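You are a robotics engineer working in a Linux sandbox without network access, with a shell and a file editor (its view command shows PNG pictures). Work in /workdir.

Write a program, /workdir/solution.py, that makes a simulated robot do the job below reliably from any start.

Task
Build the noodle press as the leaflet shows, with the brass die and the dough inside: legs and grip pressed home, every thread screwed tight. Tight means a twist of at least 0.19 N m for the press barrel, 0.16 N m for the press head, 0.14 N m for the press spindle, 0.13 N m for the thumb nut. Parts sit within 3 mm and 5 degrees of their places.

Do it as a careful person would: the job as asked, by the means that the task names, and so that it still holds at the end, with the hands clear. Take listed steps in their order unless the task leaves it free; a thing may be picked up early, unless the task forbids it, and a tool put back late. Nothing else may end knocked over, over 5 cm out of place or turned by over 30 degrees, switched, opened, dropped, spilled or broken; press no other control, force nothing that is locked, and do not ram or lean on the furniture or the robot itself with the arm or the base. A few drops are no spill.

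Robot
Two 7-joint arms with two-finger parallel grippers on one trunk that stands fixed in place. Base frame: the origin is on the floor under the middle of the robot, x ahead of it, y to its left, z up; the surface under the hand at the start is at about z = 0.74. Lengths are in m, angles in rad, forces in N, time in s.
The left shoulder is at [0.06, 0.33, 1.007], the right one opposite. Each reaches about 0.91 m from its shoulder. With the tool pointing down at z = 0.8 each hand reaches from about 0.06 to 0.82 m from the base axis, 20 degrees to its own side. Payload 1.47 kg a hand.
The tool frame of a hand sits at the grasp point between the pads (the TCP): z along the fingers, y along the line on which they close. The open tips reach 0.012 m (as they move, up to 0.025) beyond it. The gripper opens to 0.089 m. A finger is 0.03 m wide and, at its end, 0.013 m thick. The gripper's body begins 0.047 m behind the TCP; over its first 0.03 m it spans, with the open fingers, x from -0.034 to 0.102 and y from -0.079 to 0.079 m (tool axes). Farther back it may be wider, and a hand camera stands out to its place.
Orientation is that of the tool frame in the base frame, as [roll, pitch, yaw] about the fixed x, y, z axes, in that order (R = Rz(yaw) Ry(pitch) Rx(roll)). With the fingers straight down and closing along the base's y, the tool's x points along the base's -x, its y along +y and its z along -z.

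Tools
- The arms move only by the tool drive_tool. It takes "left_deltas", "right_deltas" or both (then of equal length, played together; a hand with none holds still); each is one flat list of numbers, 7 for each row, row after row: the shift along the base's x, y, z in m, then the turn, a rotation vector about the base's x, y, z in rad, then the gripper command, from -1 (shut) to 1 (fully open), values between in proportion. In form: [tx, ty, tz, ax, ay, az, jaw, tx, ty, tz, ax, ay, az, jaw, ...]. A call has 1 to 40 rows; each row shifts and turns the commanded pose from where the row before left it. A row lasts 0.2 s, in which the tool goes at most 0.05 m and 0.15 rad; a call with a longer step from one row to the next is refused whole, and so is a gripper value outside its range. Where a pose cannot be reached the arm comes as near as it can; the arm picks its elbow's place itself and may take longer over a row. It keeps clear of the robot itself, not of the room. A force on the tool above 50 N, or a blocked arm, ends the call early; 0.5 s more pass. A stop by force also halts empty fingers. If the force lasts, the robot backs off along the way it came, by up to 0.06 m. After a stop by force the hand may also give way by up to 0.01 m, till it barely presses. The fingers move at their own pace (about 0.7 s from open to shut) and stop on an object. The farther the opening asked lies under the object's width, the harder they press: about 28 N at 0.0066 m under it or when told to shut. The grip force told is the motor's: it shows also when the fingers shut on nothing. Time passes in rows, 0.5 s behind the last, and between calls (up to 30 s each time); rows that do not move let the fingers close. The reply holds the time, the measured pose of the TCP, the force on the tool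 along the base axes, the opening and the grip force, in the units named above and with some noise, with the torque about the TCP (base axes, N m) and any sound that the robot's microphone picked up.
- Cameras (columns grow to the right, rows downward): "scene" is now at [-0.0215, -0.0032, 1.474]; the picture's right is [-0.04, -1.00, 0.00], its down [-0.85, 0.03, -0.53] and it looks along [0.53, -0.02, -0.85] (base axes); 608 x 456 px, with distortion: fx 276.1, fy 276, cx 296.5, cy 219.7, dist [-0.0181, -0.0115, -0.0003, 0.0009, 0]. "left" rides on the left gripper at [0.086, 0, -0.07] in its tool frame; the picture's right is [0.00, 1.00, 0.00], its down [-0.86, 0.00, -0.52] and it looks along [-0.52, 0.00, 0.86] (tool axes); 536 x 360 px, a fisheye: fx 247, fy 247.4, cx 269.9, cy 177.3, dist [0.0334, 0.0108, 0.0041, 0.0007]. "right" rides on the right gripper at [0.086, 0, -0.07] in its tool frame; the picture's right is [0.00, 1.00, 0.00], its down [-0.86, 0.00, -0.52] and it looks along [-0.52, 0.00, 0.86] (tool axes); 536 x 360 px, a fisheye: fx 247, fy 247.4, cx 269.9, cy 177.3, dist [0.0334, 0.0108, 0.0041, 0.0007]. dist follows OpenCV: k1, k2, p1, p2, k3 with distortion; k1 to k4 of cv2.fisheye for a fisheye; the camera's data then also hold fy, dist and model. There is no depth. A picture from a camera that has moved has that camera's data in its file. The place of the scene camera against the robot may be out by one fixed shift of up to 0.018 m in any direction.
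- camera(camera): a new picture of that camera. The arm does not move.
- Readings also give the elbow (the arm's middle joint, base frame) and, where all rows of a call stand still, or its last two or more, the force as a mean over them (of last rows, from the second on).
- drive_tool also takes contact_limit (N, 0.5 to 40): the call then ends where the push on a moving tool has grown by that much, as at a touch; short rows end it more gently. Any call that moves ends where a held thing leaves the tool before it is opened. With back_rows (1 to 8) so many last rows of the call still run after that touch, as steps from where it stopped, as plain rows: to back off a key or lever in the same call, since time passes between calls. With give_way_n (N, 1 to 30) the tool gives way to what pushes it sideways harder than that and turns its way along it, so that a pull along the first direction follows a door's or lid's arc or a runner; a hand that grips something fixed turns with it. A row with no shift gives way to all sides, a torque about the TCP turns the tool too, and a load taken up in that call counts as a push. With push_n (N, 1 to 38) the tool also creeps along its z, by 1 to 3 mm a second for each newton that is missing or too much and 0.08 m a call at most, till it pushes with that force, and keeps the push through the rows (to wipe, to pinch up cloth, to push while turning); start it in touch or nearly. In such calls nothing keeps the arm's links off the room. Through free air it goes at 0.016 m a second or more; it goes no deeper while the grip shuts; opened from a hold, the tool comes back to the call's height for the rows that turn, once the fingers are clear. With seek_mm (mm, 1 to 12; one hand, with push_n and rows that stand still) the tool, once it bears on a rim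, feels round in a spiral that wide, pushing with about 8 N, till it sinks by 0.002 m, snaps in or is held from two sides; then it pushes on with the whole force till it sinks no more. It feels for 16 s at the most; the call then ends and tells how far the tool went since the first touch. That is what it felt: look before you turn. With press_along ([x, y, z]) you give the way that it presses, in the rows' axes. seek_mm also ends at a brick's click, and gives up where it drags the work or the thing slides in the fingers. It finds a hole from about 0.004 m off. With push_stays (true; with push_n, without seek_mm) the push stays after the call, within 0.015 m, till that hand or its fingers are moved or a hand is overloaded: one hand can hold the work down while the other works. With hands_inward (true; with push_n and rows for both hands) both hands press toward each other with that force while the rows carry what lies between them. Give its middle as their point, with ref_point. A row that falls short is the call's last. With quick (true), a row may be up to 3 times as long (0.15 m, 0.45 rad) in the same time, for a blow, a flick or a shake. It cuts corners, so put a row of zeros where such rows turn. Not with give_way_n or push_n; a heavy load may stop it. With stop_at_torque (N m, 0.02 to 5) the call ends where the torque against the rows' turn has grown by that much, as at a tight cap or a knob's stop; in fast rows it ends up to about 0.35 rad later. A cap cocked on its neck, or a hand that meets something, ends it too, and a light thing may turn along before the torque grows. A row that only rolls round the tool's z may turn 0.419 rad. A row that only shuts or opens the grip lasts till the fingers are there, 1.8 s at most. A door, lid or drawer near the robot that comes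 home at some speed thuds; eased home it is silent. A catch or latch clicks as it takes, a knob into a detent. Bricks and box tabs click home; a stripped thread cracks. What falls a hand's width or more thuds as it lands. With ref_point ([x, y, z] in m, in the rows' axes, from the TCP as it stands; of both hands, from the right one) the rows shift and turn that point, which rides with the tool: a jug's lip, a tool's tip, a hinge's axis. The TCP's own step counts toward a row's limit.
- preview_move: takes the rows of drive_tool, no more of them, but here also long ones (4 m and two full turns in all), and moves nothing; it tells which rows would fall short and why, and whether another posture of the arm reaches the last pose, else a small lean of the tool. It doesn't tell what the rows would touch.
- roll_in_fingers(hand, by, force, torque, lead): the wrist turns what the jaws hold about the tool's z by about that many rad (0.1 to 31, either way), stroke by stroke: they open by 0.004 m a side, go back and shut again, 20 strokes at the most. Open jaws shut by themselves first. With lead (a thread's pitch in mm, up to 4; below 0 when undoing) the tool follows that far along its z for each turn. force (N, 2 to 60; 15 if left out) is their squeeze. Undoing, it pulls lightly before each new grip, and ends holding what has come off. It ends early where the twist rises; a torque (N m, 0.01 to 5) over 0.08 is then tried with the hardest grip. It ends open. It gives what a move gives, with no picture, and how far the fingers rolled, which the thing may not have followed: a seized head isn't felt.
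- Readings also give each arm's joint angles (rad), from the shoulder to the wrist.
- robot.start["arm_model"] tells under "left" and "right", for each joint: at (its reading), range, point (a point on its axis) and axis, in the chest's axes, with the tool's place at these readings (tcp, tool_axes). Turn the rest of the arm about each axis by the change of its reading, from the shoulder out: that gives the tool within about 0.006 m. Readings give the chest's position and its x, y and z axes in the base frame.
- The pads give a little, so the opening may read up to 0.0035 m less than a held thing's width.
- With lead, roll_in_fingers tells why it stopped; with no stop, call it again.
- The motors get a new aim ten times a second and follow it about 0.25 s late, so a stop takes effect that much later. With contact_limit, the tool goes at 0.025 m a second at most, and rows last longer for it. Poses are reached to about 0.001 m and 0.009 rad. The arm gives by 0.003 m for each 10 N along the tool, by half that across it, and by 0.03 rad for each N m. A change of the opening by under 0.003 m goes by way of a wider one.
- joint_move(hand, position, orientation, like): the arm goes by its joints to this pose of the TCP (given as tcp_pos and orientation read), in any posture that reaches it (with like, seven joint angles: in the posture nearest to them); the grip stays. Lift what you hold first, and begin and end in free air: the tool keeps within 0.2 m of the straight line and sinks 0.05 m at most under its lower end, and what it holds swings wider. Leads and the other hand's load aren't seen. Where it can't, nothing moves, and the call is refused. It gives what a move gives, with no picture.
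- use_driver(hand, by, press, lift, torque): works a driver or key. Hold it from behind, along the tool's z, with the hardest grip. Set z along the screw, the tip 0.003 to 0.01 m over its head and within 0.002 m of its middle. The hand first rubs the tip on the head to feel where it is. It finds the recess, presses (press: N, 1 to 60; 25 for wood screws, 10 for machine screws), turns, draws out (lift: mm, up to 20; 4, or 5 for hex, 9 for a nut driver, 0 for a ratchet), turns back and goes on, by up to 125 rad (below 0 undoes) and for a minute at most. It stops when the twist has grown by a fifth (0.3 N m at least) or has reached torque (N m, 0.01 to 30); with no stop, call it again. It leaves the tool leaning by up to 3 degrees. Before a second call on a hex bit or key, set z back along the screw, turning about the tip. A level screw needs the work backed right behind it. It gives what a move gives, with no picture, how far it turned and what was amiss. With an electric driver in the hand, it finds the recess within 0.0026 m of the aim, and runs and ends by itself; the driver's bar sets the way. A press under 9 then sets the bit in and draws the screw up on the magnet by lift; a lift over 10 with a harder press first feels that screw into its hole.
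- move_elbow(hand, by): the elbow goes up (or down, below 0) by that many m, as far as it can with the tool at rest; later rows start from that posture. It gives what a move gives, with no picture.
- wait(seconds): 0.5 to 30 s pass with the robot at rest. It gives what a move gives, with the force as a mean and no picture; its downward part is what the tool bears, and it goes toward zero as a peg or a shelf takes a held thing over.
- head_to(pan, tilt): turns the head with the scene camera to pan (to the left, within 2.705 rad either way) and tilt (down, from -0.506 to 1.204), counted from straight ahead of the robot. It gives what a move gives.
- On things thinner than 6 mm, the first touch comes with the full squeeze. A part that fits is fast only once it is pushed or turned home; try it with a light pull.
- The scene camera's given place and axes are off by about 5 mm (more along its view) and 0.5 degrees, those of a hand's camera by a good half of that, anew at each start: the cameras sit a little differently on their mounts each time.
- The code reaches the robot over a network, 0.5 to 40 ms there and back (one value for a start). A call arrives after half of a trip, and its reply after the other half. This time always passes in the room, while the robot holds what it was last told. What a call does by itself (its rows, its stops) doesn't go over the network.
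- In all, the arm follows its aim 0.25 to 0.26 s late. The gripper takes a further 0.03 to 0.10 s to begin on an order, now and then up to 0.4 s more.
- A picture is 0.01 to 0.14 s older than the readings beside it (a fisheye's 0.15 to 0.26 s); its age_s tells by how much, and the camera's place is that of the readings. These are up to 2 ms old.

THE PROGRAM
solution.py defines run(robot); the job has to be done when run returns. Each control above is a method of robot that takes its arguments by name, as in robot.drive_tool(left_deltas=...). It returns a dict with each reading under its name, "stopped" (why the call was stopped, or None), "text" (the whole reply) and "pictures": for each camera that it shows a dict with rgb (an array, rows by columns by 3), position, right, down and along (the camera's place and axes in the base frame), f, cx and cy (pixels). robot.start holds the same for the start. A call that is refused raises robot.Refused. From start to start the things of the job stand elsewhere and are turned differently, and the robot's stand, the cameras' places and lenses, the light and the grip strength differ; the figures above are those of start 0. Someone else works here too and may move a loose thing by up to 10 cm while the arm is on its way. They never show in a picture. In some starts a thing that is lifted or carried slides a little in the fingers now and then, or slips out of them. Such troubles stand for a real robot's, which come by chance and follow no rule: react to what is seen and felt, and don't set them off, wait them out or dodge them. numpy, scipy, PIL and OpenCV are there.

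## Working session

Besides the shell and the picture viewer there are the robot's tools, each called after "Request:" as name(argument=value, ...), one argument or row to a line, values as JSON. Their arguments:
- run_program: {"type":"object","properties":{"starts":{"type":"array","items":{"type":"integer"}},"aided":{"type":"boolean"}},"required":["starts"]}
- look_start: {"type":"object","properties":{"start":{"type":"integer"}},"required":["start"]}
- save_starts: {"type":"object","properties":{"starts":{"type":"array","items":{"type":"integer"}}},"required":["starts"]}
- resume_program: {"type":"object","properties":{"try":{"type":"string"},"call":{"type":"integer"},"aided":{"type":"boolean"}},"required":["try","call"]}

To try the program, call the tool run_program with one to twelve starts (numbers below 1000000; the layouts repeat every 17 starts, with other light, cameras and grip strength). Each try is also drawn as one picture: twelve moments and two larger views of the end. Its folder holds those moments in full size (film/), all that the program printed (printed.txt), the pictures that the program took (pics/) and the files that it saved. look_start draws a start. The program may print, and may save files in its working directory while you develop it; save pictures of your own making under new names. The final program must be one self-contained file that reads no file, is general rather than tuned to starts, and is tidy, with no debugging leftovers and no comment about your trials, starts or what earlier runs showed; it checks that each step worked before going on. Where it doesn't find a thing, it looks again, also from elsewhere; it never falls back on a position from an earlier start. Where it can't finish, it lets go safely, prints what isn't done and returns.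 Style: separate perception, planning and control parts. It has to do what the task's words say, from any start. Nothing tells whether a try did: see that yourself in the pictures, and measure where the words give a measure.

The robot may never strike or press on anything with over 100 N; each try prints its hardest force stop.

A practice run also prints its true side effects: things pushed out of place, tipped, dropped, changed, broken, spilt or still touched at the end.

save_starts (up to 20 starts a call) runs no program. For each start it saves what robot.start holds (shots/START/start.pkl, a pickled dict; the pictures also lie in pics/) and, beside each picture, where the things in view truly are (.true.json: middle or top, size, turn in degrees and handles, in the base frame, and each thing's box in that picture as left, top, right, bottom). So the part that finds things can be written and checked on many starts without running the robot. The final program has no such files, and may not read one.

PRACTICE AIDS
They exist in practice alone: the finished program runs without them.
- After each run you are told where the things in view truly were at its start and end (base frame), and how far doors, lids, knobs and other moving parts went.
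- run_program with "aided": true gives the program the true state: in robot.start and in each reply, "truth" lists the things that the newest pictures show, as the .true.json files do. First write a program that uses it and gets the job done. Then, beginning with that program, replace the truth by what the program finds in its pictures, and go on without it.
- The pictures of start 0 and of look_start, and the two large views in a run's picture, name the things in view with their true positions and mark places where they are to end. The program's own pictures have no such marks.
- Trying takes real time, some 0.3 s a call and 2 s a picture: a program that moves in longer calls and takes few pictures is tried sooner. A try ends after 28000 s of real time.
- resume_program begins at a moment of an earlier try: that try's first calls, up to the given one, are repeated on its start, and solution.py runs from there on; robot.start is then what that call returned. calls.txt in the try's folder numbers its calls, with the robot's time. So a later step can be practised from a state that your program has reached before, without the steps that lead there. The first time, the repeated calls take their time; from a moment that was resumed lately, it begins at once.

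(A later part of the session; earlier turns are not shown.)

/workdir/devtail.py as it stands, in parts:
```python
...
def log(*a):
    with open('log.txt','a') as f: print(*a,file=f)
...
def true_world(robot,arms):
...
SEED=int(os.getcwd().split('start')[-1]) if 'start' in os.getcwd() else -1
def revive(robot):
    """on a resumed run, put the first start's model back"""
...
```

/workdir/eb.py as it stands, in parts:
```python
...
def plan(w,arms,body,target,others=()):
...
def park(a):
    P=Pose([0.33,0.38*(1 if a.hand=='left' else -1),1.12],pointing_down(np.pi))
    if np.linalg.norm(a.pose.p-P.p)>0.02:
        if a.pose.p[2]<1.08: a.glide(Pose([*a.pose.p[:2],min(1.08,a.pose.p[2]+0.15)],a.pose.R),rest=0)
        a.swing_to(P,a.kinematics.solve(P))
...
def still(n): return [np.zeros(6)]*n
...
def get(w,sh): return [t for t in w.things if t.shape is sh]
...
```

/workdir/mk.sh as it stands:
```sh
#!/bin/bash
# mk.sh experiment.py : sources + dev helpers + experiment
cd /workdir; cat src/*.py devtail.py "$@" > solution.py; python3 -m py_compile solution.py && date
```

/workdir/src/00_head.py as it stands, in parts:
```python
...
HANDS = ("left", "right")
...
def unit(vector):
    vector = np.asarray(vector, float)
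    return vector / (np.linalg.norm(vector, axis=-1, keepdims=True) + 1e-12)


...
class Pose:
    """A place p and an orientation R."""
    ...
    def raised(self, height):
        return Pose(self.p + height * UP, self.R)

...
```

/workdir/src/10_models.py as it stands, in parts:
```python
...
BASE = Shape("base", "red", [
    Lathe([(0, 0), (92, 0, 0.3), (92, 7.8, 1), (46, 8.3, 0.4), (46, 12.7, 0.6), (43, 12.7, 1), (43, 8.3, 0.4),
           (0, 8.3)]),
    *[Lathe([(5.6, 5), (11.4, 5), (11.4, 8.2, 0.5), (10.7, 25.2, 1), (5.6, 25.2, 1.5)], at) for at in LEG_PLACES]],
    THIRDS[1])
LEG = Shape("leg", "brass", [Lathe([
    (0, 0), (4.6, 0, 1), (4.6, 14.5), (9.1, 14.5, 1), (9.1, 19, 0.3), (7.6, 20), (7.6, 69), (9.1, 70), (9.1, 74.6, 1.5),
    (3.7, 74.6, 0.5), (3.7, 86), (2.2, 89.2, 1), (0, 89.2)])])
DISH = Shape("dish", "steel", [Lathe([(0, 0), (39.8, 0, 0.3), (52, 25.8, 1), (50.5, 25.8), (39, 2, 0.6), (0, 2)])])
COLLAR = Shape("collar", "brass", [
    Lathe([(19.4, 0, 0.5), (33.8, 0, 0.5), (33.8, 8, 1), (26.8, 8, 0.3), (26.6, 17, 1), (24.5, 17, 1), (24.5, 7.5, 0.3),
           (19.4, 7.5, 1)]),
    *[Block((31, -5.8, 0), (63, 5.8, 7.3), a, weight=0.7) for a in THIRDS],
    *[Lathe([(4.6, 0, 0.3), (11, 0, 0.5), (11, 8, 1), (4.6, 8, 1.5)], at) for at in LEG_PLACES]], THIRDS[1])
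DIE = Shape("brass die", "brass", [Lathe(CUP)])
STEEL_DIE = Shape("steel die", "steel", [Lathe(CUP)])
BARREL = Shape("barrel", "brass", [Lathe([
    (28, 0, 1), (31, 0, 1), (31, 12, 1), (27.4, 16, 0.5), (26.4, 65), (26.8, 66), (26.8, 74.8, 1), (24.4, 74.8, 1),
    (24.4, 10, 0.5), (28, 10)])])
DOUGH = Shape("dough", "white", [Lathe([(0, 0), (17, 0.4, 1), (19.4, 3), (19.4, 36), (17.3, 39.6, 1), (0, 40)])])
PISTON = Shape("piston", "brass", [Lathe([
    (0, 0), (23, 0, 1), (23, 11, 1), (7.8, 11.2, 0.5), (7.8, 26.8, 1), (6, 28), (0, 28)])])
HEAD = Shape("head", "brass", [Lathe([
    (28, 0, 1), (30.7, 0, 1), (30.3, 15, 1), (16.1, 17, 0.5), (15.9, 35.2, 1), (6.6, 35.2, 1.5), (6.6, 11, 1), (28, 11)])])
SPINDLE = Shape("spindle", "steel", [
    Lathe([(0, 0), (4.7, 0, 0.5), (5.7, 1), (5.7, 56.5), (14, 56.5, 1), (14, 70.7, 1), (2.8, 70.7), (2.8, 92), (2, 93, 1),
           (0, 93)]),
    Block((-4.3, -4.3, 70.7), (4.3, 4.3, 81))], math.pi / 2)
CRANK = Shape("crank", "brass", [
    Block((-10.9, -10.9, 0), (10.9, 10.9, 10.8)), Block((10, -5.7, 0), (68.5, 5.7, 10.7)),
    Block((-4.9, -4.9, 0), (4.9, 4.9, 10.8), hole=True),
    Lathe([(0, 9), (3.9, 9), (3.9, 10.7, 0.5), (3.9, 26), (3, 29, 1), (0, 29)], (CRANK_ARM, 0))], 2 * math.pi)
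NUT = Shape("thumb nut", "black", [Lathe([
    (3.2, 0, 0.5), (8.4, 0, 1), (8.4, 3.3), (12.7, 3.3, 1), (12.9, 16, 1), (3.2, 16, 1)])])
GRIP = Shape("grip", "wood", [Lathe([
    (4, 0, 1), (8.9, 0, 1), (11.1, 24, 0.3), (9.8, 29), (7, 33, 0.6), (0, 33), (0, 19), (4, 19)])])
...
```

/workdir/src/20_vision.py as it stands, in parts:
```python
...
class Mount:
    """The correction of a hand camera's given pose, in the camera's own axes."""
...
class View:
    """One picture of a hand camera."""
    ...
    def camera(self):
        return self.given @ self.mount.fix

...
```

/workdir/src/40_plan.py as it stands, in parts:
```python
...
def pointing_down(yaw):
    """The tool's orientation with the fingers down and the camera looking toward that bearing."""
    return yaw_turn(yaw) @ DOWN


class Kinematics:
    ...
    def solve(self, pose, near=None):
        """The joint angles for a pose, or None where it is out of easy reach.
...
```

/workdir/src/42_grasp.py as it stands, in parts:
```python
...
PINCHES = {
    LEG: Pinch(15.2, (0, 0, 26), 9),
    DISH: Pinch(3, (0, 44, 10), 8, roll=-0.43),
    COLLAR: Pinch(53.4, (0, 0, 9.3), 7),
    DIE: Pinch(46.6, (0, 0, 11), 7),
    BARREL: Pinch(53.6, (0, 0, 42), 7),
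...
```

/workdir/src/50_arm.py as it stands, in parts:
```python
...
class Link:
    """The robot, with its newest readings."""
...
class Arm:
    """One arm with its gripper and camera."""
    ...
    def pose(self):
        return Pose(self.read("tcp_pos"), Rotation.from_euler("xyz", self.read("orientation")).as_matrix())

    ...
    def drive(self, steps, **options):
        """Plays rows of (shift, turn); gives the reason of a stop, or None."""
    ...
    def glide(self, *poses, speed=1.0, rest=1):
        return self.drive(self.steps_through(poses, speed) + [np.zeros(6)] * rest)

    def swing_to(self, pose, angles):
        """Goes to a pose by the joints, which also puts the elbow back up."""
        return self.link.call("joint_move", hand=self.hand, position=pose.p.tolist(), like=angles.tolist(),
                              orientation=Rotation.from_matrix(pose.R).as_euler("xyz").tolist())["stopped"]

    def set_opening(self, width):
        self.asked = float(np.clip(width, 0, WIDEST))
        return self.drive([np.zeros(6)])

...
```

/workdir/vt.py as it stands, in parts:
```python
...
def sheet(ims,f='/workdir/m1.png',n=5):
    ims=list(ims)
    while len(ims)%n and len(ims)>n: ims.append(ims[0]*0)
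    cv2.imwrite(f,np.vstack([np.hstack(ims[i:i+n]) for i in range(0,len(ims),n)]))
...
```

```bash
cd /workdir && cat > e4.py <<'EOF'
SURVEY=[(0.36,0.44,-1),(0.58,0.42,-1),(0.60,0.20,1),(0.36,0.18,1),(0.38,0.10,-1),(0.55,0.08,-1)]
def survey(link,arms,rec,phase):
    for h in HANDS:
        a=arms[h]; s=1 if h=='left' else -1; a.asked=0.089
        for o in arms.values():
            if o is not a: park(o)
        if a.opening<0.085: a.set_opening(0.089)
        for x,y,d in SURVEY:
            P=Pose([x,s*y,1.05],pointing_down(s*d*np.pi/2)); q=a.kinematics.solve(P)
            if q is None: log('no ik',x,y,h); continue
            a.swing_to(P,q); shot(link,a,rec,phase)
    park(a)
    r=link.robot.camera(camera='scene'); rec.append(dict(phase=phase,hand='scene',pic=r['pictures']['scene'],truth=r['truth']))
def shot(link,a,rec,phase):
    r=link.robot.camera(camera=a.hand); rec.append(dict(phase=phase,hand=a.hand,pic=r['pictures'][a.hand],p=a.pose.p,R=a.pose.R,opening=a.opening,truth=r['truth']))
def run(robot):
    revive(robot)
    link=Link(robot); arms={h:Arm(link,h) for h in HANDS}; w=true_world(robot,arms); rec=[]; rng=np.random.default_rng(SEED)
    try:
        survey(link,arms,rec,'first')
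        if SEED<112:
            for sh in (LEG,SPINDLE,LEG,GRIP,DOUGH,BARREL,DIE,HEAD,PISTON,NUT,CRANK):
                b=get(w,sh)
                if not b: continue
                b=b[rng.integers(len(b))]
                if getattr(b,'done',0): continue
                b.done=1
                pl=plan(w,arms,b,b.pose)
                if pl is None: log('no plan',sh.name); continue
                sc,a,G,T,q,U,q2,gap=pl; pin=PINCHES[sh]
                for o in arms.values():
                    if o is not a: park(o)
                H=Pose([*T.p[:2],0.95],T.R); q=a.kinematics.solve(H)
                if q is None: continue
                a.asked=pin.width+2*pin.room; a.glide(Pose([*a.pose.p[:2],max(0.97,a.pose.p[2])],a.pose.R),rest=0); a.swing_to(H,q); a.glide(T.raised(0.02),T,speed=0.6); a.set_opening(0)
                h=rng.uniform(0.05,0.16); s=a.glide(T.raised(h),rest=0); side=rng.random()<0.4
                a.asked=pin.width+0.02
                v=unit([0.45,0,0]-T.p*[1,1,0])*0.035*side
                if not s: a.drive([np.r_[v,0,0,0]]*3+still(2))
                log('drop',sh.name,round(h,2),side,b.pose.p,s and s[:50])
                a.glide(Pose([*a.pose.p[:2],max(0.97,a.pose.p[2])],a.pose.R),rest=0)
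            survey(link,arms,rec,'second')
            seen={}
            for t in rec[-1]['truth']: log('  ',t['name'],t['centre'],t['tilt'])
    except Exception: log(traceback.format_exc())
    for r in rec: r['pic']['rgb']=cv2.imencode('.png',r['pic']['rgb'])[1]
    pickle.dump(rec,open('rec.pkl','wb'))
EOF
./mk.sh eb.py e4.py
```

```text
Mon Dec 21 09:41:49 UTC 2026
```

Request:
run_program(
  starts=[102,103,104,105,107,108,111,113,115,116],
  aided=true,
)

```text
start 102: the program ran to its end; ended at 248 s after 140 calls; force stops 0; side effects: press leg1 was dropped, not set down; press dough was dropped, not set down; press piston was dropped, not set down; press head was dropped, not set down; press crank was dropped, not set down; picture: runs/015_start102/film.png
truly, at the start (base frame, m): press base middle [0.43, -0.03, 0.763], turned -90.0 degrees; noodle dish middle [0.312, 0.286, 0.763], turned -1.0 degrees; three-armed collar middle [0.463, 0.157, 0.758], turned 94.0 degrees; brass die middle [0.591, -0.306, 0.759], turned -38.0 degrees; rice dough middle [0.495, -0.4, 0.77], turned -112.0 degrees; piston middle [0.375, -0.45, 0.764], turned -5.0 degrees; crank middle [0.279, -0.14, 0.763], turned 146.0 degrees; press leg middle [0.58, 0.35, 0.81], turned -90.0 degrees; press leg middle [0.58, 0.28, 0.81], turned -90.0 degrees; press leg middle [0.58, 0.21, 0.81], turned -90.0 degrees; press barrel middle [0.344, -0.327, 0.787], turned -111.0 degrees; press head middle [0.589, -0.43, 0.767], turned -44.0 degrees; press spindle middle [0.302, 0.076, 0.796], turned 145.0 degrees; thumb nut middle [0.508, -0.228, 0.758], turned -71.0 degrees; wooden grip middle [0.269, -0.346, 0.757], turned 94.0 degrees; steel die middle [0.425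, -0.185, 0.759], turned -90.0 degrees
truly, at the end (base frame, m): press base middle [0.43, -0.03, 0.763], turned -90.0 degrees; noodle dish middle [0.312, 0.286, 0.763], turned -1.0 degrees; three-armed collar middle [0.463, 0.157, 0.758], turned 94.0 degrees; brass die middle [0.592, -0.307, 0.759], turned -43.0 degrees; rice dough middle [0.506, -0.439, 0.769], turned -164.0 degrees; piston middle [0.376, -0.45, 0.764], turned -5.0 degrees; crank middle [0.369, -0.128, 0.764], turned 96.0 degrees; press leg middle [0.566, 0.347, 0.811], turned -87.0 degrees; press leg middle [0.58, 0.28, 0.81], turned -90.0 degrees; press leg middle [0.58, 0.21, 0.81], turned -90.0 degrees; press barrel middle [0.346, -0.322, 0.787], turned -111.0 degrees; press head middle [0.589, -0.431, 0.767], turned -46.0 degrees; press spindle middle [0.302, 0.076, 0.796], turned 145.0 degrees; thumb nut middle [0.508, -0.226, 0.758], turned -71.0 degrees; wooden grip middle [0.269, -0.346, 0.757], turned 94.0 degrees; orange t-shirt middle [0.388, 0.562, 0.778]

start 103: the program ran to its end; ended at 228 s after 132 calls; force stops 0; side effects: press spindle was dropped, not set down; press die was dropped, not set down; press barrel was dropped, not set down; picture: runs/015_start103/film.png
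truly, at the start (base frame, m): press base middle [0.43, 0.02, 0.763], turned -90.0 degrees; noodle dish middle [0.448, 0.389, 0.763], turned -117.0 degrees; three-armed collar middle [0.401, 0.22, 0.758], turned -84.0 degrees; brass die middle [0.472, -0.266, 0.759], turned -50.0 degrees; rice dough middle [0.506, -0.373, 0.77], turned 36.0 degrees; piston middle [0.609, -0.429, 0.759], turned -44.0 degrees; crank middle [0.46, -0.435, 0.754], turned 8.0 degrees; press leg middle [0.58, 0.4, 0.81], turned -90.0 degrees; press leg middle [0.58, 0.33, 0.81], turned -90.0 degrees; press leg middle [0.58, 0.26, 0.81], turned -90.0 degrees; press barrel middle [0.598, 0.018, 0.787], turned -126.0 degrees; press head middle [0.548, -0.173, 0.767], turned 119.0 degrees; press spindle middle [0.663, 0.293, 0.786], turned -150.0 degrees; thumb nut middle [0.272, -0.047, 0.748], turned -24.0 degrees; wooden grip middle [0.383, -0.42, 0.757], turned 14.0 degrees; green board middle [0.46, 0.02, 0.745], turned -90.0 degrees
truly, at the end (base frame, m): press base middle [0.43, 0.02, 0.763], turned -90.0 degrees; noodle dish middle [0.448, 0.389, 0.763], turned -117.0 degrees; three-armed collar middle [0.401, 0.22, 0.758], turned -84.0 degrees; brass die middle [0.472, -0.265, 0.759], turned -52.0 degrees; rice dough middle [0.505, -0.373, 0.77], turned 37.0 degrees; piston middle [0.607, -0.43, 0.759], turned -51.0 degrees; crank middle [0.46, -0.435, 0.754], turned 8.0 degrees; press leg middle [0.583, 0.399, 0.81], turned -119.0 degrees; press leg middle [0.576, 0.311, 0.811], turned -90.0 degrees; press leg middle [0.58, 0.259, 0.81], turned -91.0 degrees; press barrel middle [0.598, 0.018, 0.787], turned -125.0 degrees; press head middle [0.544, -0.169, 0.767], turned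 118.0 degrees; press spindle middle [0.662, 0.292, 0.786], turned -165.0 degrees; thumb nut middle [0.272, -0.047, 0.748], turned -24.0 degrees; wooden grip middle [0.382, -0.421, 0.757], turned 14.0 degrees; orange t-shirt middle [0.388, 0.612, 0.778]

start 104: the program ran to its end; ended at 227 s after 129 calls; force stops 0; side effects: press barrel on the floor; press piston was dropped, not set down; press leg2 was dropped, not set down; press die was dropped, not set down; press barrel was dropped, not set down; picture: runs/015_start104/film.png
truly, at the start (base frame, m): press base middle [0.426, 0.1, 0.763], turned 180.0 degrees; noodle dish middle [0.332, 0.482, 0.763], turned 35.0 degrees; three-armed collar middle [0.441, 0.311, 0.758], turned -75.0 degrees; brass die middle [0.381, -0.136, 0.759], turned 144.0 degrees; rice dough middle [0.596, -0.303, 0.77], turned -139.0 degrees; piston middle [0.56, -0.22, 0.764], turned -21.0 degrees; crank middle [0.288, 0.204, 0.764], turned 101.0 degrees; press leg middle [0.572, 0.501, 0.81], turned -89.0 degrees; press leg middle [0.573, 0.431, 0.81], turned -89.0 degrees; press leg middle [0.574, 0.361, 0.81], turned -89.0 degrees; press barrel middle [0.425, -0.293, 0.787], turned 162.0 degrees; press head middle [0.554, -0.131, 0.767], turned -54.0 degrees; press spindle middle [0.567, 0.141, 0.796], turned -120.0 degrees; thumb nut middle [0.265, -0.077, 0.752], turned 95.0 degrees; wooden grip middle [0.626, -0.187, 0.766], turned 139.0 degrees; steel die middle [0.423, -0.036, 0.759], turned -89.0 degrees
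truly, at the end (base frame, m): press base middle [0.426, 0.1, 0.763], turned 180.0 degrees; noodle dish middle [0.332, 0.482, 0.763], turned 35.0 degrees; three-armed collar middle [0.441, 0.311, 0.758], turned -75.0 degrees; brass die middle [0.381, -0.135, 0.759], turned 143.0 degrees; rice dough middle [0.598, -0.303, 0.77], turned -140.0 degrees; piston middle [0.552, -0.207, 0.764], turned -21.0 degrees; crank middle [0.286, 0.203, 0.764], turned 107.0 degrees; press leg middle [0.572, 0.501, 0.81], turned -89.0 degrees; press leg middle [0.573, 0.431, 0.81], turned -89.0 degrees; press leg middle [0.512, 0.375, 0.759], turned -139.0 degrees; press barrel middle [0.365, -0.852, 0.029], turned -146.0 degrees; press head middle [0.552, -0.126, 0.767], turned -64.0 degrees; press spindle middle [0.566, 0.142, 0.796], turned -121.0 degrees; thumb nut middle [0.265, -0.077, 0.752], turned 95.0 degrees; wooden grip middle [0.627, -0.186, 0.766], turned 139.0 degrees; wooden block middle [0.574, 0.396, 0.765], turned -89.0 degrees

start 105: the program ran to its end; ended at 200 s after 110 calls; force stops 0; side effects: press dough was dropped, not set down; press leg0 was dropped, not set down; press piston was dropped, not set down; press crank was dropped, not set down; picture: runs/015_start105/film.png
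truly, at the start (base frame, m): press base middle [0.38, 0.02, 0.763], turned -90.0 degrees; noodle dish middle [0.353, 0.394, 0.763], turned 77.0 degrees; three-armed collar middle [0.396, 0.219, 0.758], turned -162.0 degrees; brass die middle [0.421, -0.27, 0.759], turned 38.0 degrees; rice dough middle [0.412, -0.34, 0.77], turned -105.0 degrees; piston middle [0.319, -0.408, 0.764], turned 147.0 degrees; crank middle [0.271, -0.315, 0.764], turned -26.0 degrees; press leg middle [0.53, 0.4, 0.81], turned -90.0 degrees; press leg middle [0.53, 0.33, 0.81], turned -90.0 degrees; press leg middle [0.53, 0.26, 0.81], turned -90.0 degrees; press barrel middle [0.538, 0.037, 0.787], turned 166.0 degrees; press head middle [0.516, -0.271, 0.767], turned -23.0 degrees; press spindle middle [0.616, 0.325, 0.786], turned -81.0 degrees; thumb nut middle [0.297, -0.236, 0.758], turned 39.0 degrees; wooden grip middle [0.449, -0.43, 0.75], turned 167.0 degrees; steel die middle [0.375, -0.135, 0.759], turned -90.0 degrees
truly, at the end (base frame, m): press base middle [0.38, 0.02, 0.763], turned -90.0 degrees; noodle dish middle [0.353, 0.394, 0.763], turned 77.0 degrees; three-armed collar middle [0.395, 0.219, 0.758], turned -161.0 degrees; brass die middle [0.439, -0.247, 0.759], turned 68.0 degrees; rice dough middle [0.43, -0.37, 0.769], turned -147.0 degrees; piston middle [0.32, -0.419, 0.761], turned 149.0 degrees; crank middle [0.268, -0.309, 0.764], turned -15.0 degrees; press leg middle [0.529, 0.399, 0.81], turned -89.0 degrees; press leg middle [0.464, 0.307, 0.759], turned 162.0 degrees; press leg middle [0.53, 0.26, 0.81], turned -90.0 degrees; press barrel middle [0.537, 0.039, 0.787], turned 165.0 degrees; press head middle [0.515, -0.257, 0.767], turned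 -27.0 degrees; press spindle middle [0.626, 0.271, 0.752], turned -127.0 degrees; thumb nut middle [0.29, -0.236, 0.758], turned 36.0 degrees; wooden grip middle [0.449, -0.43, 0.75], turned 167.0 degrees; steel die middle [0.375, -0.135, 0.759], turned -90.0 degrees

start 107: the program ran to its end; ended at 226 s after 131 calls; force stops 0; side effects: press piston was dropped, not set down; press spindle was dropped, not set down; press dough was dropped, not set down; picture: runs/015_start107/film.png
truly, at the start (base frame, m): press base middle [0.53, 0.02, 0.763], turned -90.0 degrees; noodle dish middle [0.48, 0.37, 0.763], turned -90.0 degrees; three-armed collar middle [0.498, 0.21, 0.758], turned -90.0 degrees; brass die middle [0.415, -0.396, 0.759], turned 83.0 degrees; rice dough middle [0.589, -0.189, 0.77], turned -93.0 degrees; piston middle [0.528, -0.215, 0.764], turned -173.0 degrees; crank middle [0.526, -0.29, 0.764], turned -23.0 degrees; press leg middle [0.68, 0.4, 0.81], turned -90.0 degrees; press leg middle [0.68, 0.33, 0.81], turned -90.0 degrees; press leg middle [0.68, 0.26, 0.81], turned -90.0 degrees; press barrel middle [0.694, -0.307, 0.787], turned 68.0 degrees; press head middle [0.709, 0.086, 0.767], turned -2.0 degrees; press spindle middle [0.582, 0.331, 0.796], turned 26.0 degrees; thumb nut middle [0.607, -0.42, 0.75], turned -18.0 degrees; wooden grip middle [0.677, -0.376, 0.766], turned -68.0 degrees; orange t-shirt middle [0.488, 0.612, 0.778]
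truly, at the end (base frame, m): press base middle [0.53, 0.02, 0.763], turned -90.0 degrees; noodle dish middle [0.48, 0.37, 0.763], turned -90.0 degrees; three-armed collar middle [0.498, 0.21, 0.758], turned -90.0 degrees; brass die middle [0.415, -0.397, 0.759], turned 85.0 degrees; rice dough middle [0.585, -0.19, 0.77], turned -93.0 degrees; piston middle [0.528, -0.214, 0.764], turned -173.0 degrees; crank middle [0.518, -0.281, 0.764], turned -32.0 degrees; press leg middle [0.681, 0.401, 0.81], turned -89.0 degrees; press leg middle [0.68, 0.331, 0.81], turned -89.0 degrees; press leg middle [0.68, 0.26, 0.81], turned -90.0 degrees; press barrel middle [0.691, -0.316, 0.787], turned 71.0 degrees; press head middle [0.709, 0.086, 0.767], turned -2.0 degrees; press spindle middle [0.583, 0.329, 0.796], turned 12.0 degrees; thumb nut middle [0.607, -0.42, 0.75], turned -18.0 degrees; wooden grip middle [0.683, -0.382, 0.761], turned -120.0 degrees; orange t-shirt middle [0.488, 0.612, 0.778]

start 108: the program ran to its end; ended at 249 s after 135 calls; force stops 0; side effects: press spindle on the floor; press crank on the floor; press barrel was dropped, not set down; press spindle was dropped, not set down; press leg0 was dropped, not set down; press dough was dropped, not set down; picture: runs/015_start108/film.png
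truly, at the start (base frame, m): press base middle [0.507, 0.105, 0.763], turned -173.0 degrees; noodle dish middle [0.381, 0.48, 0.763], turned -130.0 degrees; three-armed collar middle [0.448, 0.31, 0.758], turned -90.0 degrees; brass die middle [0.527, -0.32, 0.756], turned 118.0 degrees; rice dough middle [0.548, -0.109, 0.77], turned -109.0 degrees; piston middle [0.395, -0.194, 0.764], turned -156.0 degrees; crank middle [0.332, 0.076, 0.764], turned 42.0 degrees; press leg middle [0.63, 0.5, 0.81], turned -90.0 degrees; press leg middle [0.63, 0.43, 0.81], turned -90.0 degrees; press leg middle [0.63, 0.36, 0.81], turned -90.0 degrees; press barrel middle [0.62, -0.05, 0.787], turned -90.0 degrees; press head middle [0.615, -0.257, 0.767], turned -26.0 degrees; press spindle middle [0.35, 0.208, 0.796], turned 134.0 degrees; thumb nut middle [0.325, -0.207, 0.751], turned -147.0 degrees; wooden grip middle [0.356, -0.288, 0.766], turned 41.0 degrees; steel die middle [0.475, -0.035, 0.759], turned -90.0 degrees
truly, at the end (base frame, m): press base middle [0.507, 0.105, 0.763], turned -173.0 degrees; noodle dish middle [0.381, 0.48, 0.763], turned -130.0 degrees; three-armed collar middle [0.448, 0.31, 0.758], turned -90.0 degrees; brass die middle [0.529, -0.34, 0.749], turned 112.0 degrees; rice dough middle [0.509, -0.09, 0.769], turned -144.0 degrees; piston middle [0.435, -0.26, 0.764], turned -156.0 degrees; press leg middle [0.634, 0.542, 0.791], turned -3.0 degrees; press leg middle [0.63, 0.43, 0.81], turned -90.0 degrees; press leg middle [0.63, 0.361, 0.81], turned -98.0 degrees; press barrel middle [0.619, -0.051, 0.787], turned -91.0 degrees; press head middle [0.613, -0.256, 0.767], turned -29.0 degrees; thumb nut middle [0.325, -0.207, 0.751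], turned -147.0 degrees; wooden grip middle [0.355, -0.289, 0.767], turned 40.0 degrees

start 111: the program ran to its end; ended at 247 s after 140 calls; force stops 0; side effects: press dough on the floor; press barrel was dropped, not set down; press dough was dropped, not set down; press spindle was dropped, not set down; press head was dropped, not set down; picture: runs/015_start111/film.png
truly, at the start (base frame, m): press base middle [0.53, 0.12, 0.763], turned -90.0 degrees; noodle dish middle [0.48, 0.47, 0.763], turned -90.0 degrees; three-armed collar middle [0.551, 0.308, 0.758], turned 12.0 degrees; brass die middle [0.674, -0.092, 0.759], turned -120.0 degrees; rice dough middle [0.734, -0.332, 0.76], turned 96.0 degrees; piston middle [0.429, -0.198, 0.764], turned 71.0 degrees; crank middle [0.37, -0.106, 0.76], turned -111.0 degrees; press leg middle [0.68, 0.5, 0.81], turned -90.0 degrees; press leg middle [0.68, 0.43, 0.81], turned -90.0 degrees; press leg middle [0.68, 0.36, 0.81], turned -90.0 degrees; press barrel middle [0.701, 0.148, 0.787], turned 50.0 degrees; press head middle [0.515, -0.308, 0.767], turned -69.0 degrees; press spindle middle [0.63, 0.519, 0.796], turned -164.0 degrees; thumb nut middle [0.586, -0.252, 0.758], turned -53.0 degrees; wooden grip middle [0.411, -0.015, 0.766], turned 128.0 degrees; orange t-shirt middle [0.488, 0.712, 0.778]
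truly, at the end (base frame, m): press base middle [0.53, 0.12, 0.763], turned -90.0 degrees; noodle dish middle [0.48, 0.47, 0.763], turned -90.0 degrees; three-armed collar middle [0.551, 0.308, 0.758], turned 12.0 degrees; brass die middle [0.659, -0.089, 0.759], turned -115.0 degrees; rice dough middle [0.686, -0.67, 0.019], turned 157.0 degrees; piston middle [0.518, -0.165, 0.764], turned 66.0 degrees; crank middle [0.37, -0.106, 0.76], turned -111.0 degrees; press leg middle [0.68, 0.5, 0.81], turned -90.0 degrees; press leg middle [0.678, 0.43, 0.81], turned -85.0 degrees; press leg middle [0.68, 0.36, 0.81], turned -90.0 degrees; press barrel middle [0.686, 0.155, 0.787], turned 50.0 degrees; press head middle [0.514, -0.298, 0.767], turned -82.0 degrees; press spindle middle [0.629, 0.52, 0.796], turned -164.0 degrees; thumb nut middle [0.584, -0.252, 0.758], turned -50.0 degrees; wooden grip middle [0.421, -0.039, 0.761], turned -162.0 degrees

start 113: the program ran to its end; ended at 47 s after 30 calls; force stops 0; side effects: none; picture: runs/015_start113/film.png
truly, at the start (base frame, m): press base middle [0.351, -0.036, 0.763], turned 84.0 degrees; noodle dish middle [0.345, 0.322, 0.763], turned 36.0 degrees; three-armed collar middle [0.366, 0.156, 0.758], turned 9.0 degrees; brass die middle [0.335, -0.442, 0.759], turned 1.0 degrees; rice dough middle [0.344, -0.342, 0.77], turned 4.0 degrees; piston middle [0.479, -0.396, 0.764], turned -147.0 degrees; crank middle [0.295, -0.263, 0.764], turned 7.0 degrees; press leg middle [0.58, 0.35, 0.81], turned -90.0 degrees; press leg middle [0.58, 0.28, 0.81], turned -90.0 degrees; press leg middle [0.58, 0.21, 0.81], turned -90.0 degrees; press barrel middle [0.516, -0.178, 0.787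], turned 71.0 degrees; press head middle [0.573, -0.399, 0.767], turned 140.0 degrees; press spindle middle [0.617, 0.128, 0.796], turned 20.0 degrees; thumb nut middle [0.276, -0.185, 0.752], turned 42.0 degrees; wooden grip middle [0.498, -0.296, 0.766], turned 78.0 degrees; green board middle [0.46, -0.03, 0.745], turned -90.0 degrees
truly, at the end (base frame, m): press base middle [0.351, -0.036, 0.763], turned 84.0 degrees; noodle dish middle [0.345, 0.322, 0.763], turned 36.0 degrees; three-armed collar middle [0.366, 0.156, 0.758], turned 9.0 degrees; brass die middle [0.335, -0.442, 0.759], turned 1.0 degrees; rice dough middle [0.344, -0.342, 0.77], turned 4.0 degrees; piston middle [0.479, -0.396, 0.764], turned -147.0 degrees; crank middle [0.295, -0.263, 0.764], turned 7.0 degrees; press leg middle [0.58, 0.35, 0.81], turned -90.0 degrees; press leg middle [0.58, 0.28, 0.81], turned -90.0 degrees; press leg middle [0.58, 0.21, 0.81], turned -90.0 degrees; press barrel middle [0.516, -0.178, 0.787], turned 71.0 degrees; press head middle [0.573, -0.399, 0.767], turned 140.0 degrees; press spindle middle [0.617, 0.128, 0.796], turned 20.0 degrees; thumb nut middle [0.276, -0.185, 0.752], turned 42.0 degrees; wooden grip middle [0.498, -0.296, 0.766], turned 78.0 degrees; orange t-shirt middle [0.388, 0.562, 0.778]

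start 115: the program ran to its end; ended at 52 s after 31 calls; force stops 0; side effects: none; picture: runs/015_start115/film.png
truly, at the start (base frame, m): press base middle [0.48, -0.03, 0.763], turned -90.0 degrees; noodle dish middle [0.498, 0.336, 0.763], turned 178.0 degrees; three-armed collar middle [0.41, 0.178, 0.758], turned 28.0 degrees; brass die middle [0.41, -0.264, 0.759], turned 92.0 degrees; rice dough middle [0.648, -0.288, 0.77], turned 165.0 degrees; piston middle [0.657, -0.444, 0.764], turned 37.0 degrees; crank middle [0.646, -0.187, 0.764], turned 110.0 degrees; press leg middle [0.63, 0.35, 0.81], turned -90.0 degrees; press leg middle [0.63, 0.28, 0.81], turned -90.0 degrees; press leg middle [0.63, 0.21, 0.81], turned -90.0 degrees; press barrel middle [0.519, -0.481, 0.784], turned -111.0 degrees; press head middle [0.556, -0.202, 0.767], turned -94.0 degrees; press spindle middle [0.699, 0.259, 0.786], turned 176.0 degrees; thumb nut middle [0.467, -0.355, 0.758], turned -169.0 degrees; wooden grip middle [0.319, -0.251, 0.751], turned -92.0 degrees; steel die middle [0.475, -0.185, 0.759], turned -90.0 degrees
truly, at the end (base frame, m): press base middle [0.48, -0.03, 0.763], turned -90.0 degrees; noodle dish middle [0.498, 0.336, 0.763], turned 178.0 degrees; three-armed collar middle [0.41, 0.178, 0.758], turned 28.0 degrees; brass die middle [0.41, -0.264, 0.759], turned 92.0 degrees; rice dough middle [0.648, -0.288, 0.77], turned 165.0 degrees; piston middle [0.657, -0.444, 0.764], turned 37.0 degrees; crank middle [0.646, -0.187, 0.764], turned 110.0 degrees; press leg middle [0.63, 0.35, 0.81], turned -90.0 degrees; press leg middle [0.63, 0.28, 0.81], turned -90.0 degrees; press leg middle [0.63, 0.21, 0.81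], turned -90.0 degrees; press barrel middle [0.519, -0.481, 0.784], turned -111.0 degrees; press head middle [0.556, -0.202, 0.767], turned -94.0 degrees; press spindle middle [0.699, 0.259, 0.786], turned 176.0 degrees; thumb nut middle [0.467, -0.355, 0.758], turned -169.0 degrees; wooden grip middle [0.319, -0.251, 0.751], turned -92.0 degrees; orange t-shirt middle [0.438, 0.562, 0.778]

start 116: the program ran to its end; ended at 45 s after 30 calls; force stops 0; side effects: none; picture: runs/015_start116/film.png
truly, at the start (base frame, m): press base middle [0.361, 0.113, 0.763], turned -92.0 degrees; noodle dish middle [0.422, 0.484, 0.763], turned 29.0 degrees; three-armed collar middle [0.398, 0.31, 0.758], turned -90.0 degrees; brass die middle [0.608, 0.099, 0.759], turned 133.0 degrees; rice dough middle [0.357, -0.058, 0.77], turned -23.0 degrees; piston middle [0.461, -0.222, 0.764], turned -63.0 degrees; crank middle [0.292, -0.24, 0.764], turned 139.0 degrees; press leg middle [0.58, 0.5, 0.81], turned -90.0 degrees; press leg middle [0.58, 0.43, 0.81], turned -90.0 degrees; press leg middle [0.58, 0.36, 0.81], turned -90.0 degrees; press barrel middle [0.39, -0.325, 0.785], turned 169.0 degrees; press head middle [0.481, -0.323, 0.765], turned -84.0 degrees; press spindle middle [0.664, 0.229, 0.786], turned -17.0 degrees; thumb nut middle [0.596, 0.015, 0.758], turned 133.0 degrees; wooden grip middle [0.491, -0.073, 0.766], turned -168.0 degrees; wooden block middle [0.58, 0.395, 0.765], turned -90.0 degrees
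truly, at the end (base frame, m): press base middle [0.361, 0.113, 0.763], turned -92.0 degrees; noodle dish middle [0.422, 0.484, 0.763], turned 29.0 degrees; three-armed collar middle [0.398, 0.31, 0.758], turned -90.0 degrees; brass die middle [0.608, 0.099, 0.759], turned 133.0 degrees; rice dough middle [0.357, -0.058, 0.77], turned -23.0 degrees; piston middle [0.461, -0.222, 0.764], turned -63.0 degrees; crank middle [0.292, -0.24, 0.764], turned 139.0 degrees; press leg middle [0.58, 0.5, 0.81], turned -90.0 degrees; press leg middle [0.58, 0.43, 0.81], turned -90.0 degrees; press leg middle [0.58, 0.36, 0.81], turned -90.0 degrees; press barrel middle [0.39, -0.325, 0.785], turned 169.0 degrees; press head middle [0.481, -0.323, 0.765], turned -84.0 degrees; press spindle middle [0.664, 0.229, 0.786], turned -17.0 degrees; thumb nut middle [0.596, 0.015, 0.758], turned 133.0 degrees; wooden grip middle [0.491, -0.073, 0.766], turned -168.0 degrees; wooden block middle [0.58, 0.395, 0.765], turned -90.0 degrees
```

```bash
cd /workdir && cat > ds.py <<'EOF'
from vt import *
NAMES={'press base':BASE,'noodle dish':DISH,'three-armed collar':COLLAR,'brass die':DIE,'rice dough':DOUGH,'piston':PISTON,'crank':CRANK,'press leg':LEG,'press barrel':BARREL,'press head':HEAD,'press spindle':SPINDLE,'thumb nut':NUT,'wooden grip':GRIP,'steel die':STEEL_DIE}
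SEEDS=[102,103,104,105,107,108,111,113,115,116]
def load(S,phase='first',run='015'):
    rec=[r for r in pickle.load(open(f'/workdir/runs/{run}_start{S}/rec.pkl','rb')) if r['phase']==phase]
    M={h:Mount() for h in HANDS}; V=[]; T=[]
    for r in rec:
        r['pic']['rgb']=cv2.imdecode(r['pic']['rgb'],1)
        for t in r['truth']:
            if not any(u['name']==t['name'] and np.linalg.norm(np.array(u['centre'])-t['centre'])<0.02 for u in T): T.append(t)
        if r['hand']!='scene': V.append(View(r['pic'],Pose(r['p'],r['R']),r['opening'],M[r['hand']]))
    return V,T,(rec[-1]['pic'] if rec else None)
EOF
python3 - <<'EOF'
from ds import *
for S in SEEDS[:7]:
    V,T,_=load(S,'second'); print(S,len(V),[(t['name'].split()[-1],t['tilt'],t['centre'][2]) for t in T if t['tilt']>3 and t['name'] in NAMES])
V,T,_=load(113); print({t['name']:(t['centre'],t['size']) for t in T if t['name'] not in NAMES})
ims=[]
for S,k in ((102,6),(103,8),(104,0),(105,2),(107,9),(108,7),(111,1),(113,11),(115,6)):
    V,T,_=load(S); ims.append(V[min(k,len(V)-1)].rgb[:,:,::-1])
sheet(ims,n=3)
EOF
grep -h "no ik" runs/015*/log.txt | sort | uniq -c
```

```text
Traceback (most recent call last):
  File "<stdin>", line 3, in <module>
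KeyError: 'tilt'
```

View /workdir/m1.png

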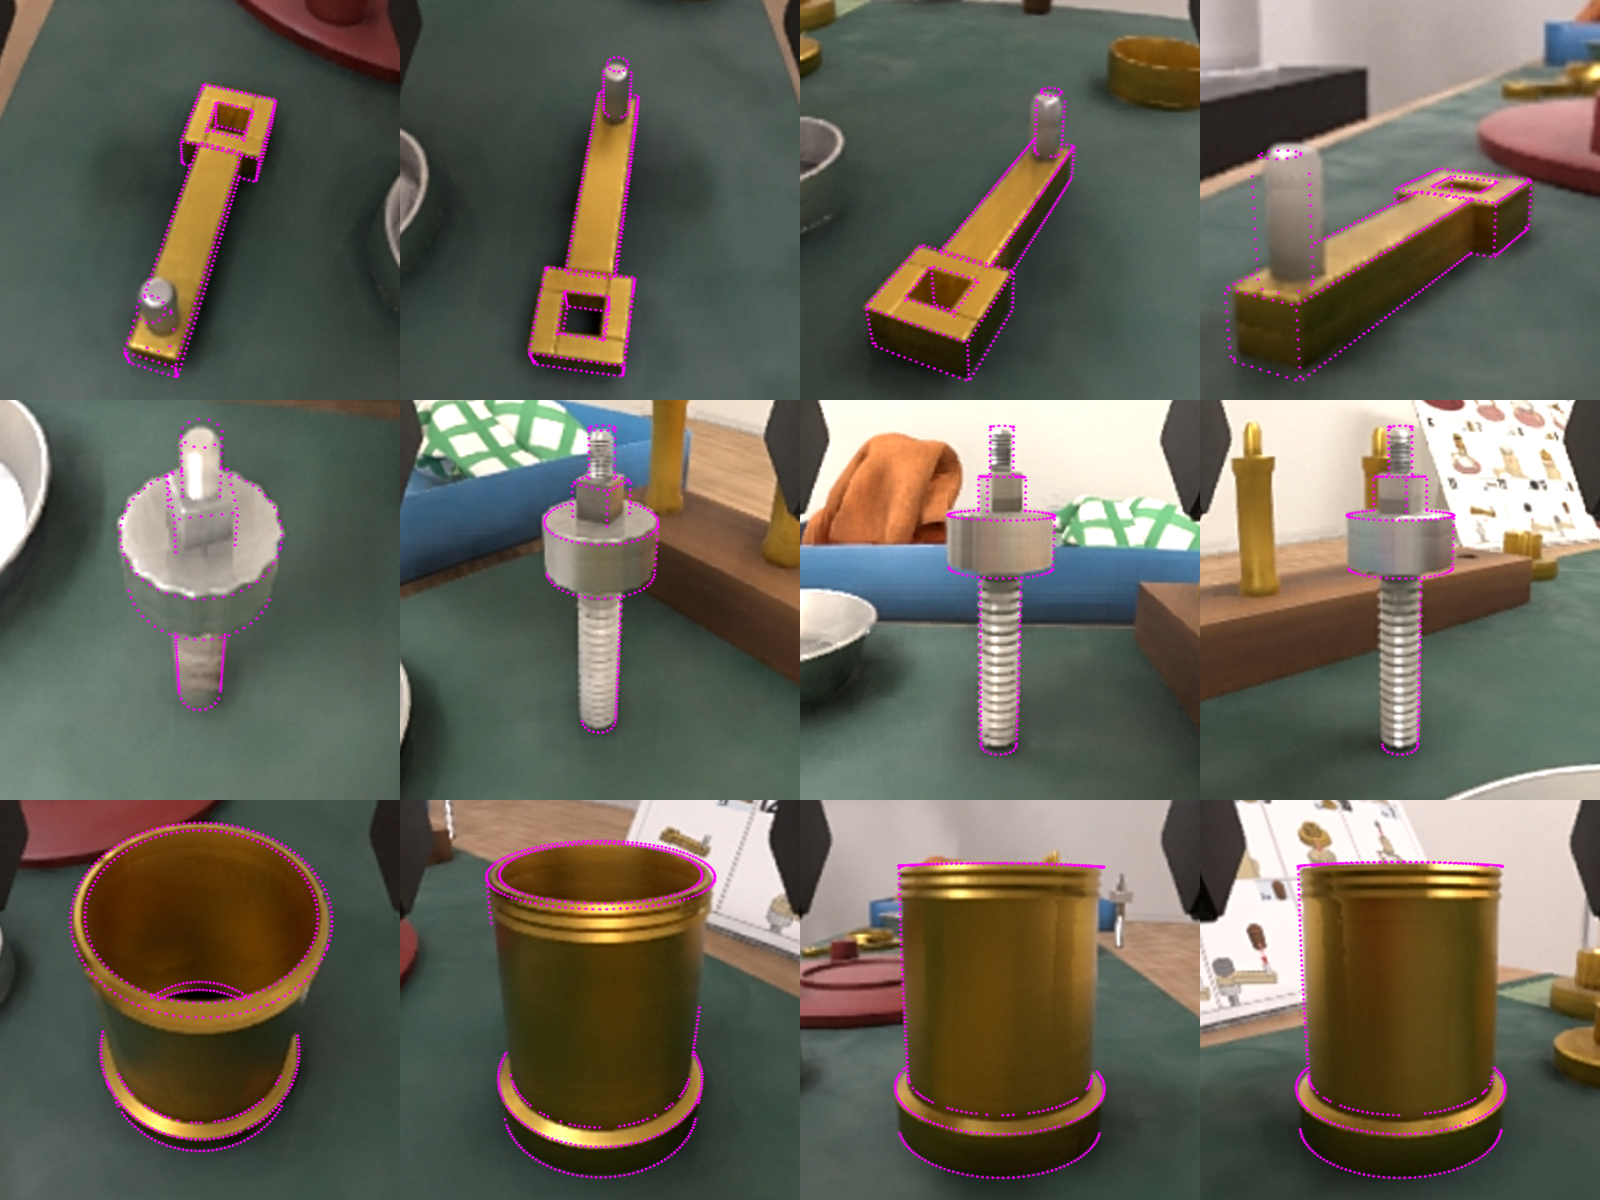

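```bash
cd /workdir && python3 - <<'EOF'
from ds import *
for S in SEEDS[:7]:
    V,T,_=load(S,'second'); print(S,len(V),[(t['name'].split()[-1],t['tilt'],t['centre'][2]) for t in T if t['name'] in NAMES and t['tilt']>3])
V,T,_=load(113); print({t['name']:(t['centre'],t['size']) for t in T if t['name'] not in NAMES})
ims=[]
for S,k in ((102,6),(103,8),(104,0),(105,2),(107,9),(108,7),(111,1),(113,11),(115,6)):
    V,T,_=load(S); ims.append(V[min(k,len(V)-1)].rgb[:,:,::-1])
sheet(ims,n=3)
EOF
grep -h "no ik" runs/015*/log.txt | sort | uniq -c
```

```text
102 12 [('dough', 87, 0.769), ('crank', 93, 0.764), ('leg', 23, 0.811)]
103 12 [('piston', 15, 0.759), ('leg', 30, 0.811)]
104 12 [('leg', 90, 0.759), ('barrel', 93, 0.029), ('nut', 90, 0.752)]
105 0 []
107 12 [('nut', 22, 0.75), ('grip', 83, 0.761)]
108 12 [('dough', 93, 0.769), ('crank', 90, 0.053), ('leg', 85, 0.791), ('spindle', 82, 0.012), ('nut', 45, 0.751)]
111 12 [('dough', 93, 0.019), ('crank', 18, 0.76), ('grip', 83, 0.761)]Traceback (most recent call last):
  File "<stdin>", line 4, in <module>
KeyError: 'size'
```

```bash
cd /workdir && tail -4 runs/015_start105/log.txt | cut -c1-200; python3 - <<'EOF'
from ds import *
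V,T,_=load(113); print({t['name']:(t['centre'],t.get('size')) for t in T if t['name'] not in NAMES})
ims=[]
for S,k in ((102,6),(103,8),(104,0),(105,2),(107,9),(108,7),(111,1),(113,11),(115,6)):
    V,T,_=load(S); ims.append(V[min(k,len(V)-1)].rgb[:,:,::-1])
sheet(ims,n=3)
EOF
```

```text
Refused: it found no way there; nothing moved

{'orange t-shirt': ([0.388, 0.562, 0.778], None), 'checked towel': ([0.593, 0.565, 0.769], None), 'wooden block': ([0.58, 0.245, 0.765], [0.27, 0.06, 0.03]), 'green board': ([0.46, -0.03, 0.745], [0.86, 0.35, 0.01]), 'noodle press leaflet': ([0.77, -0.213, 0.873], [0.42, 0.193, 0.265])}
```

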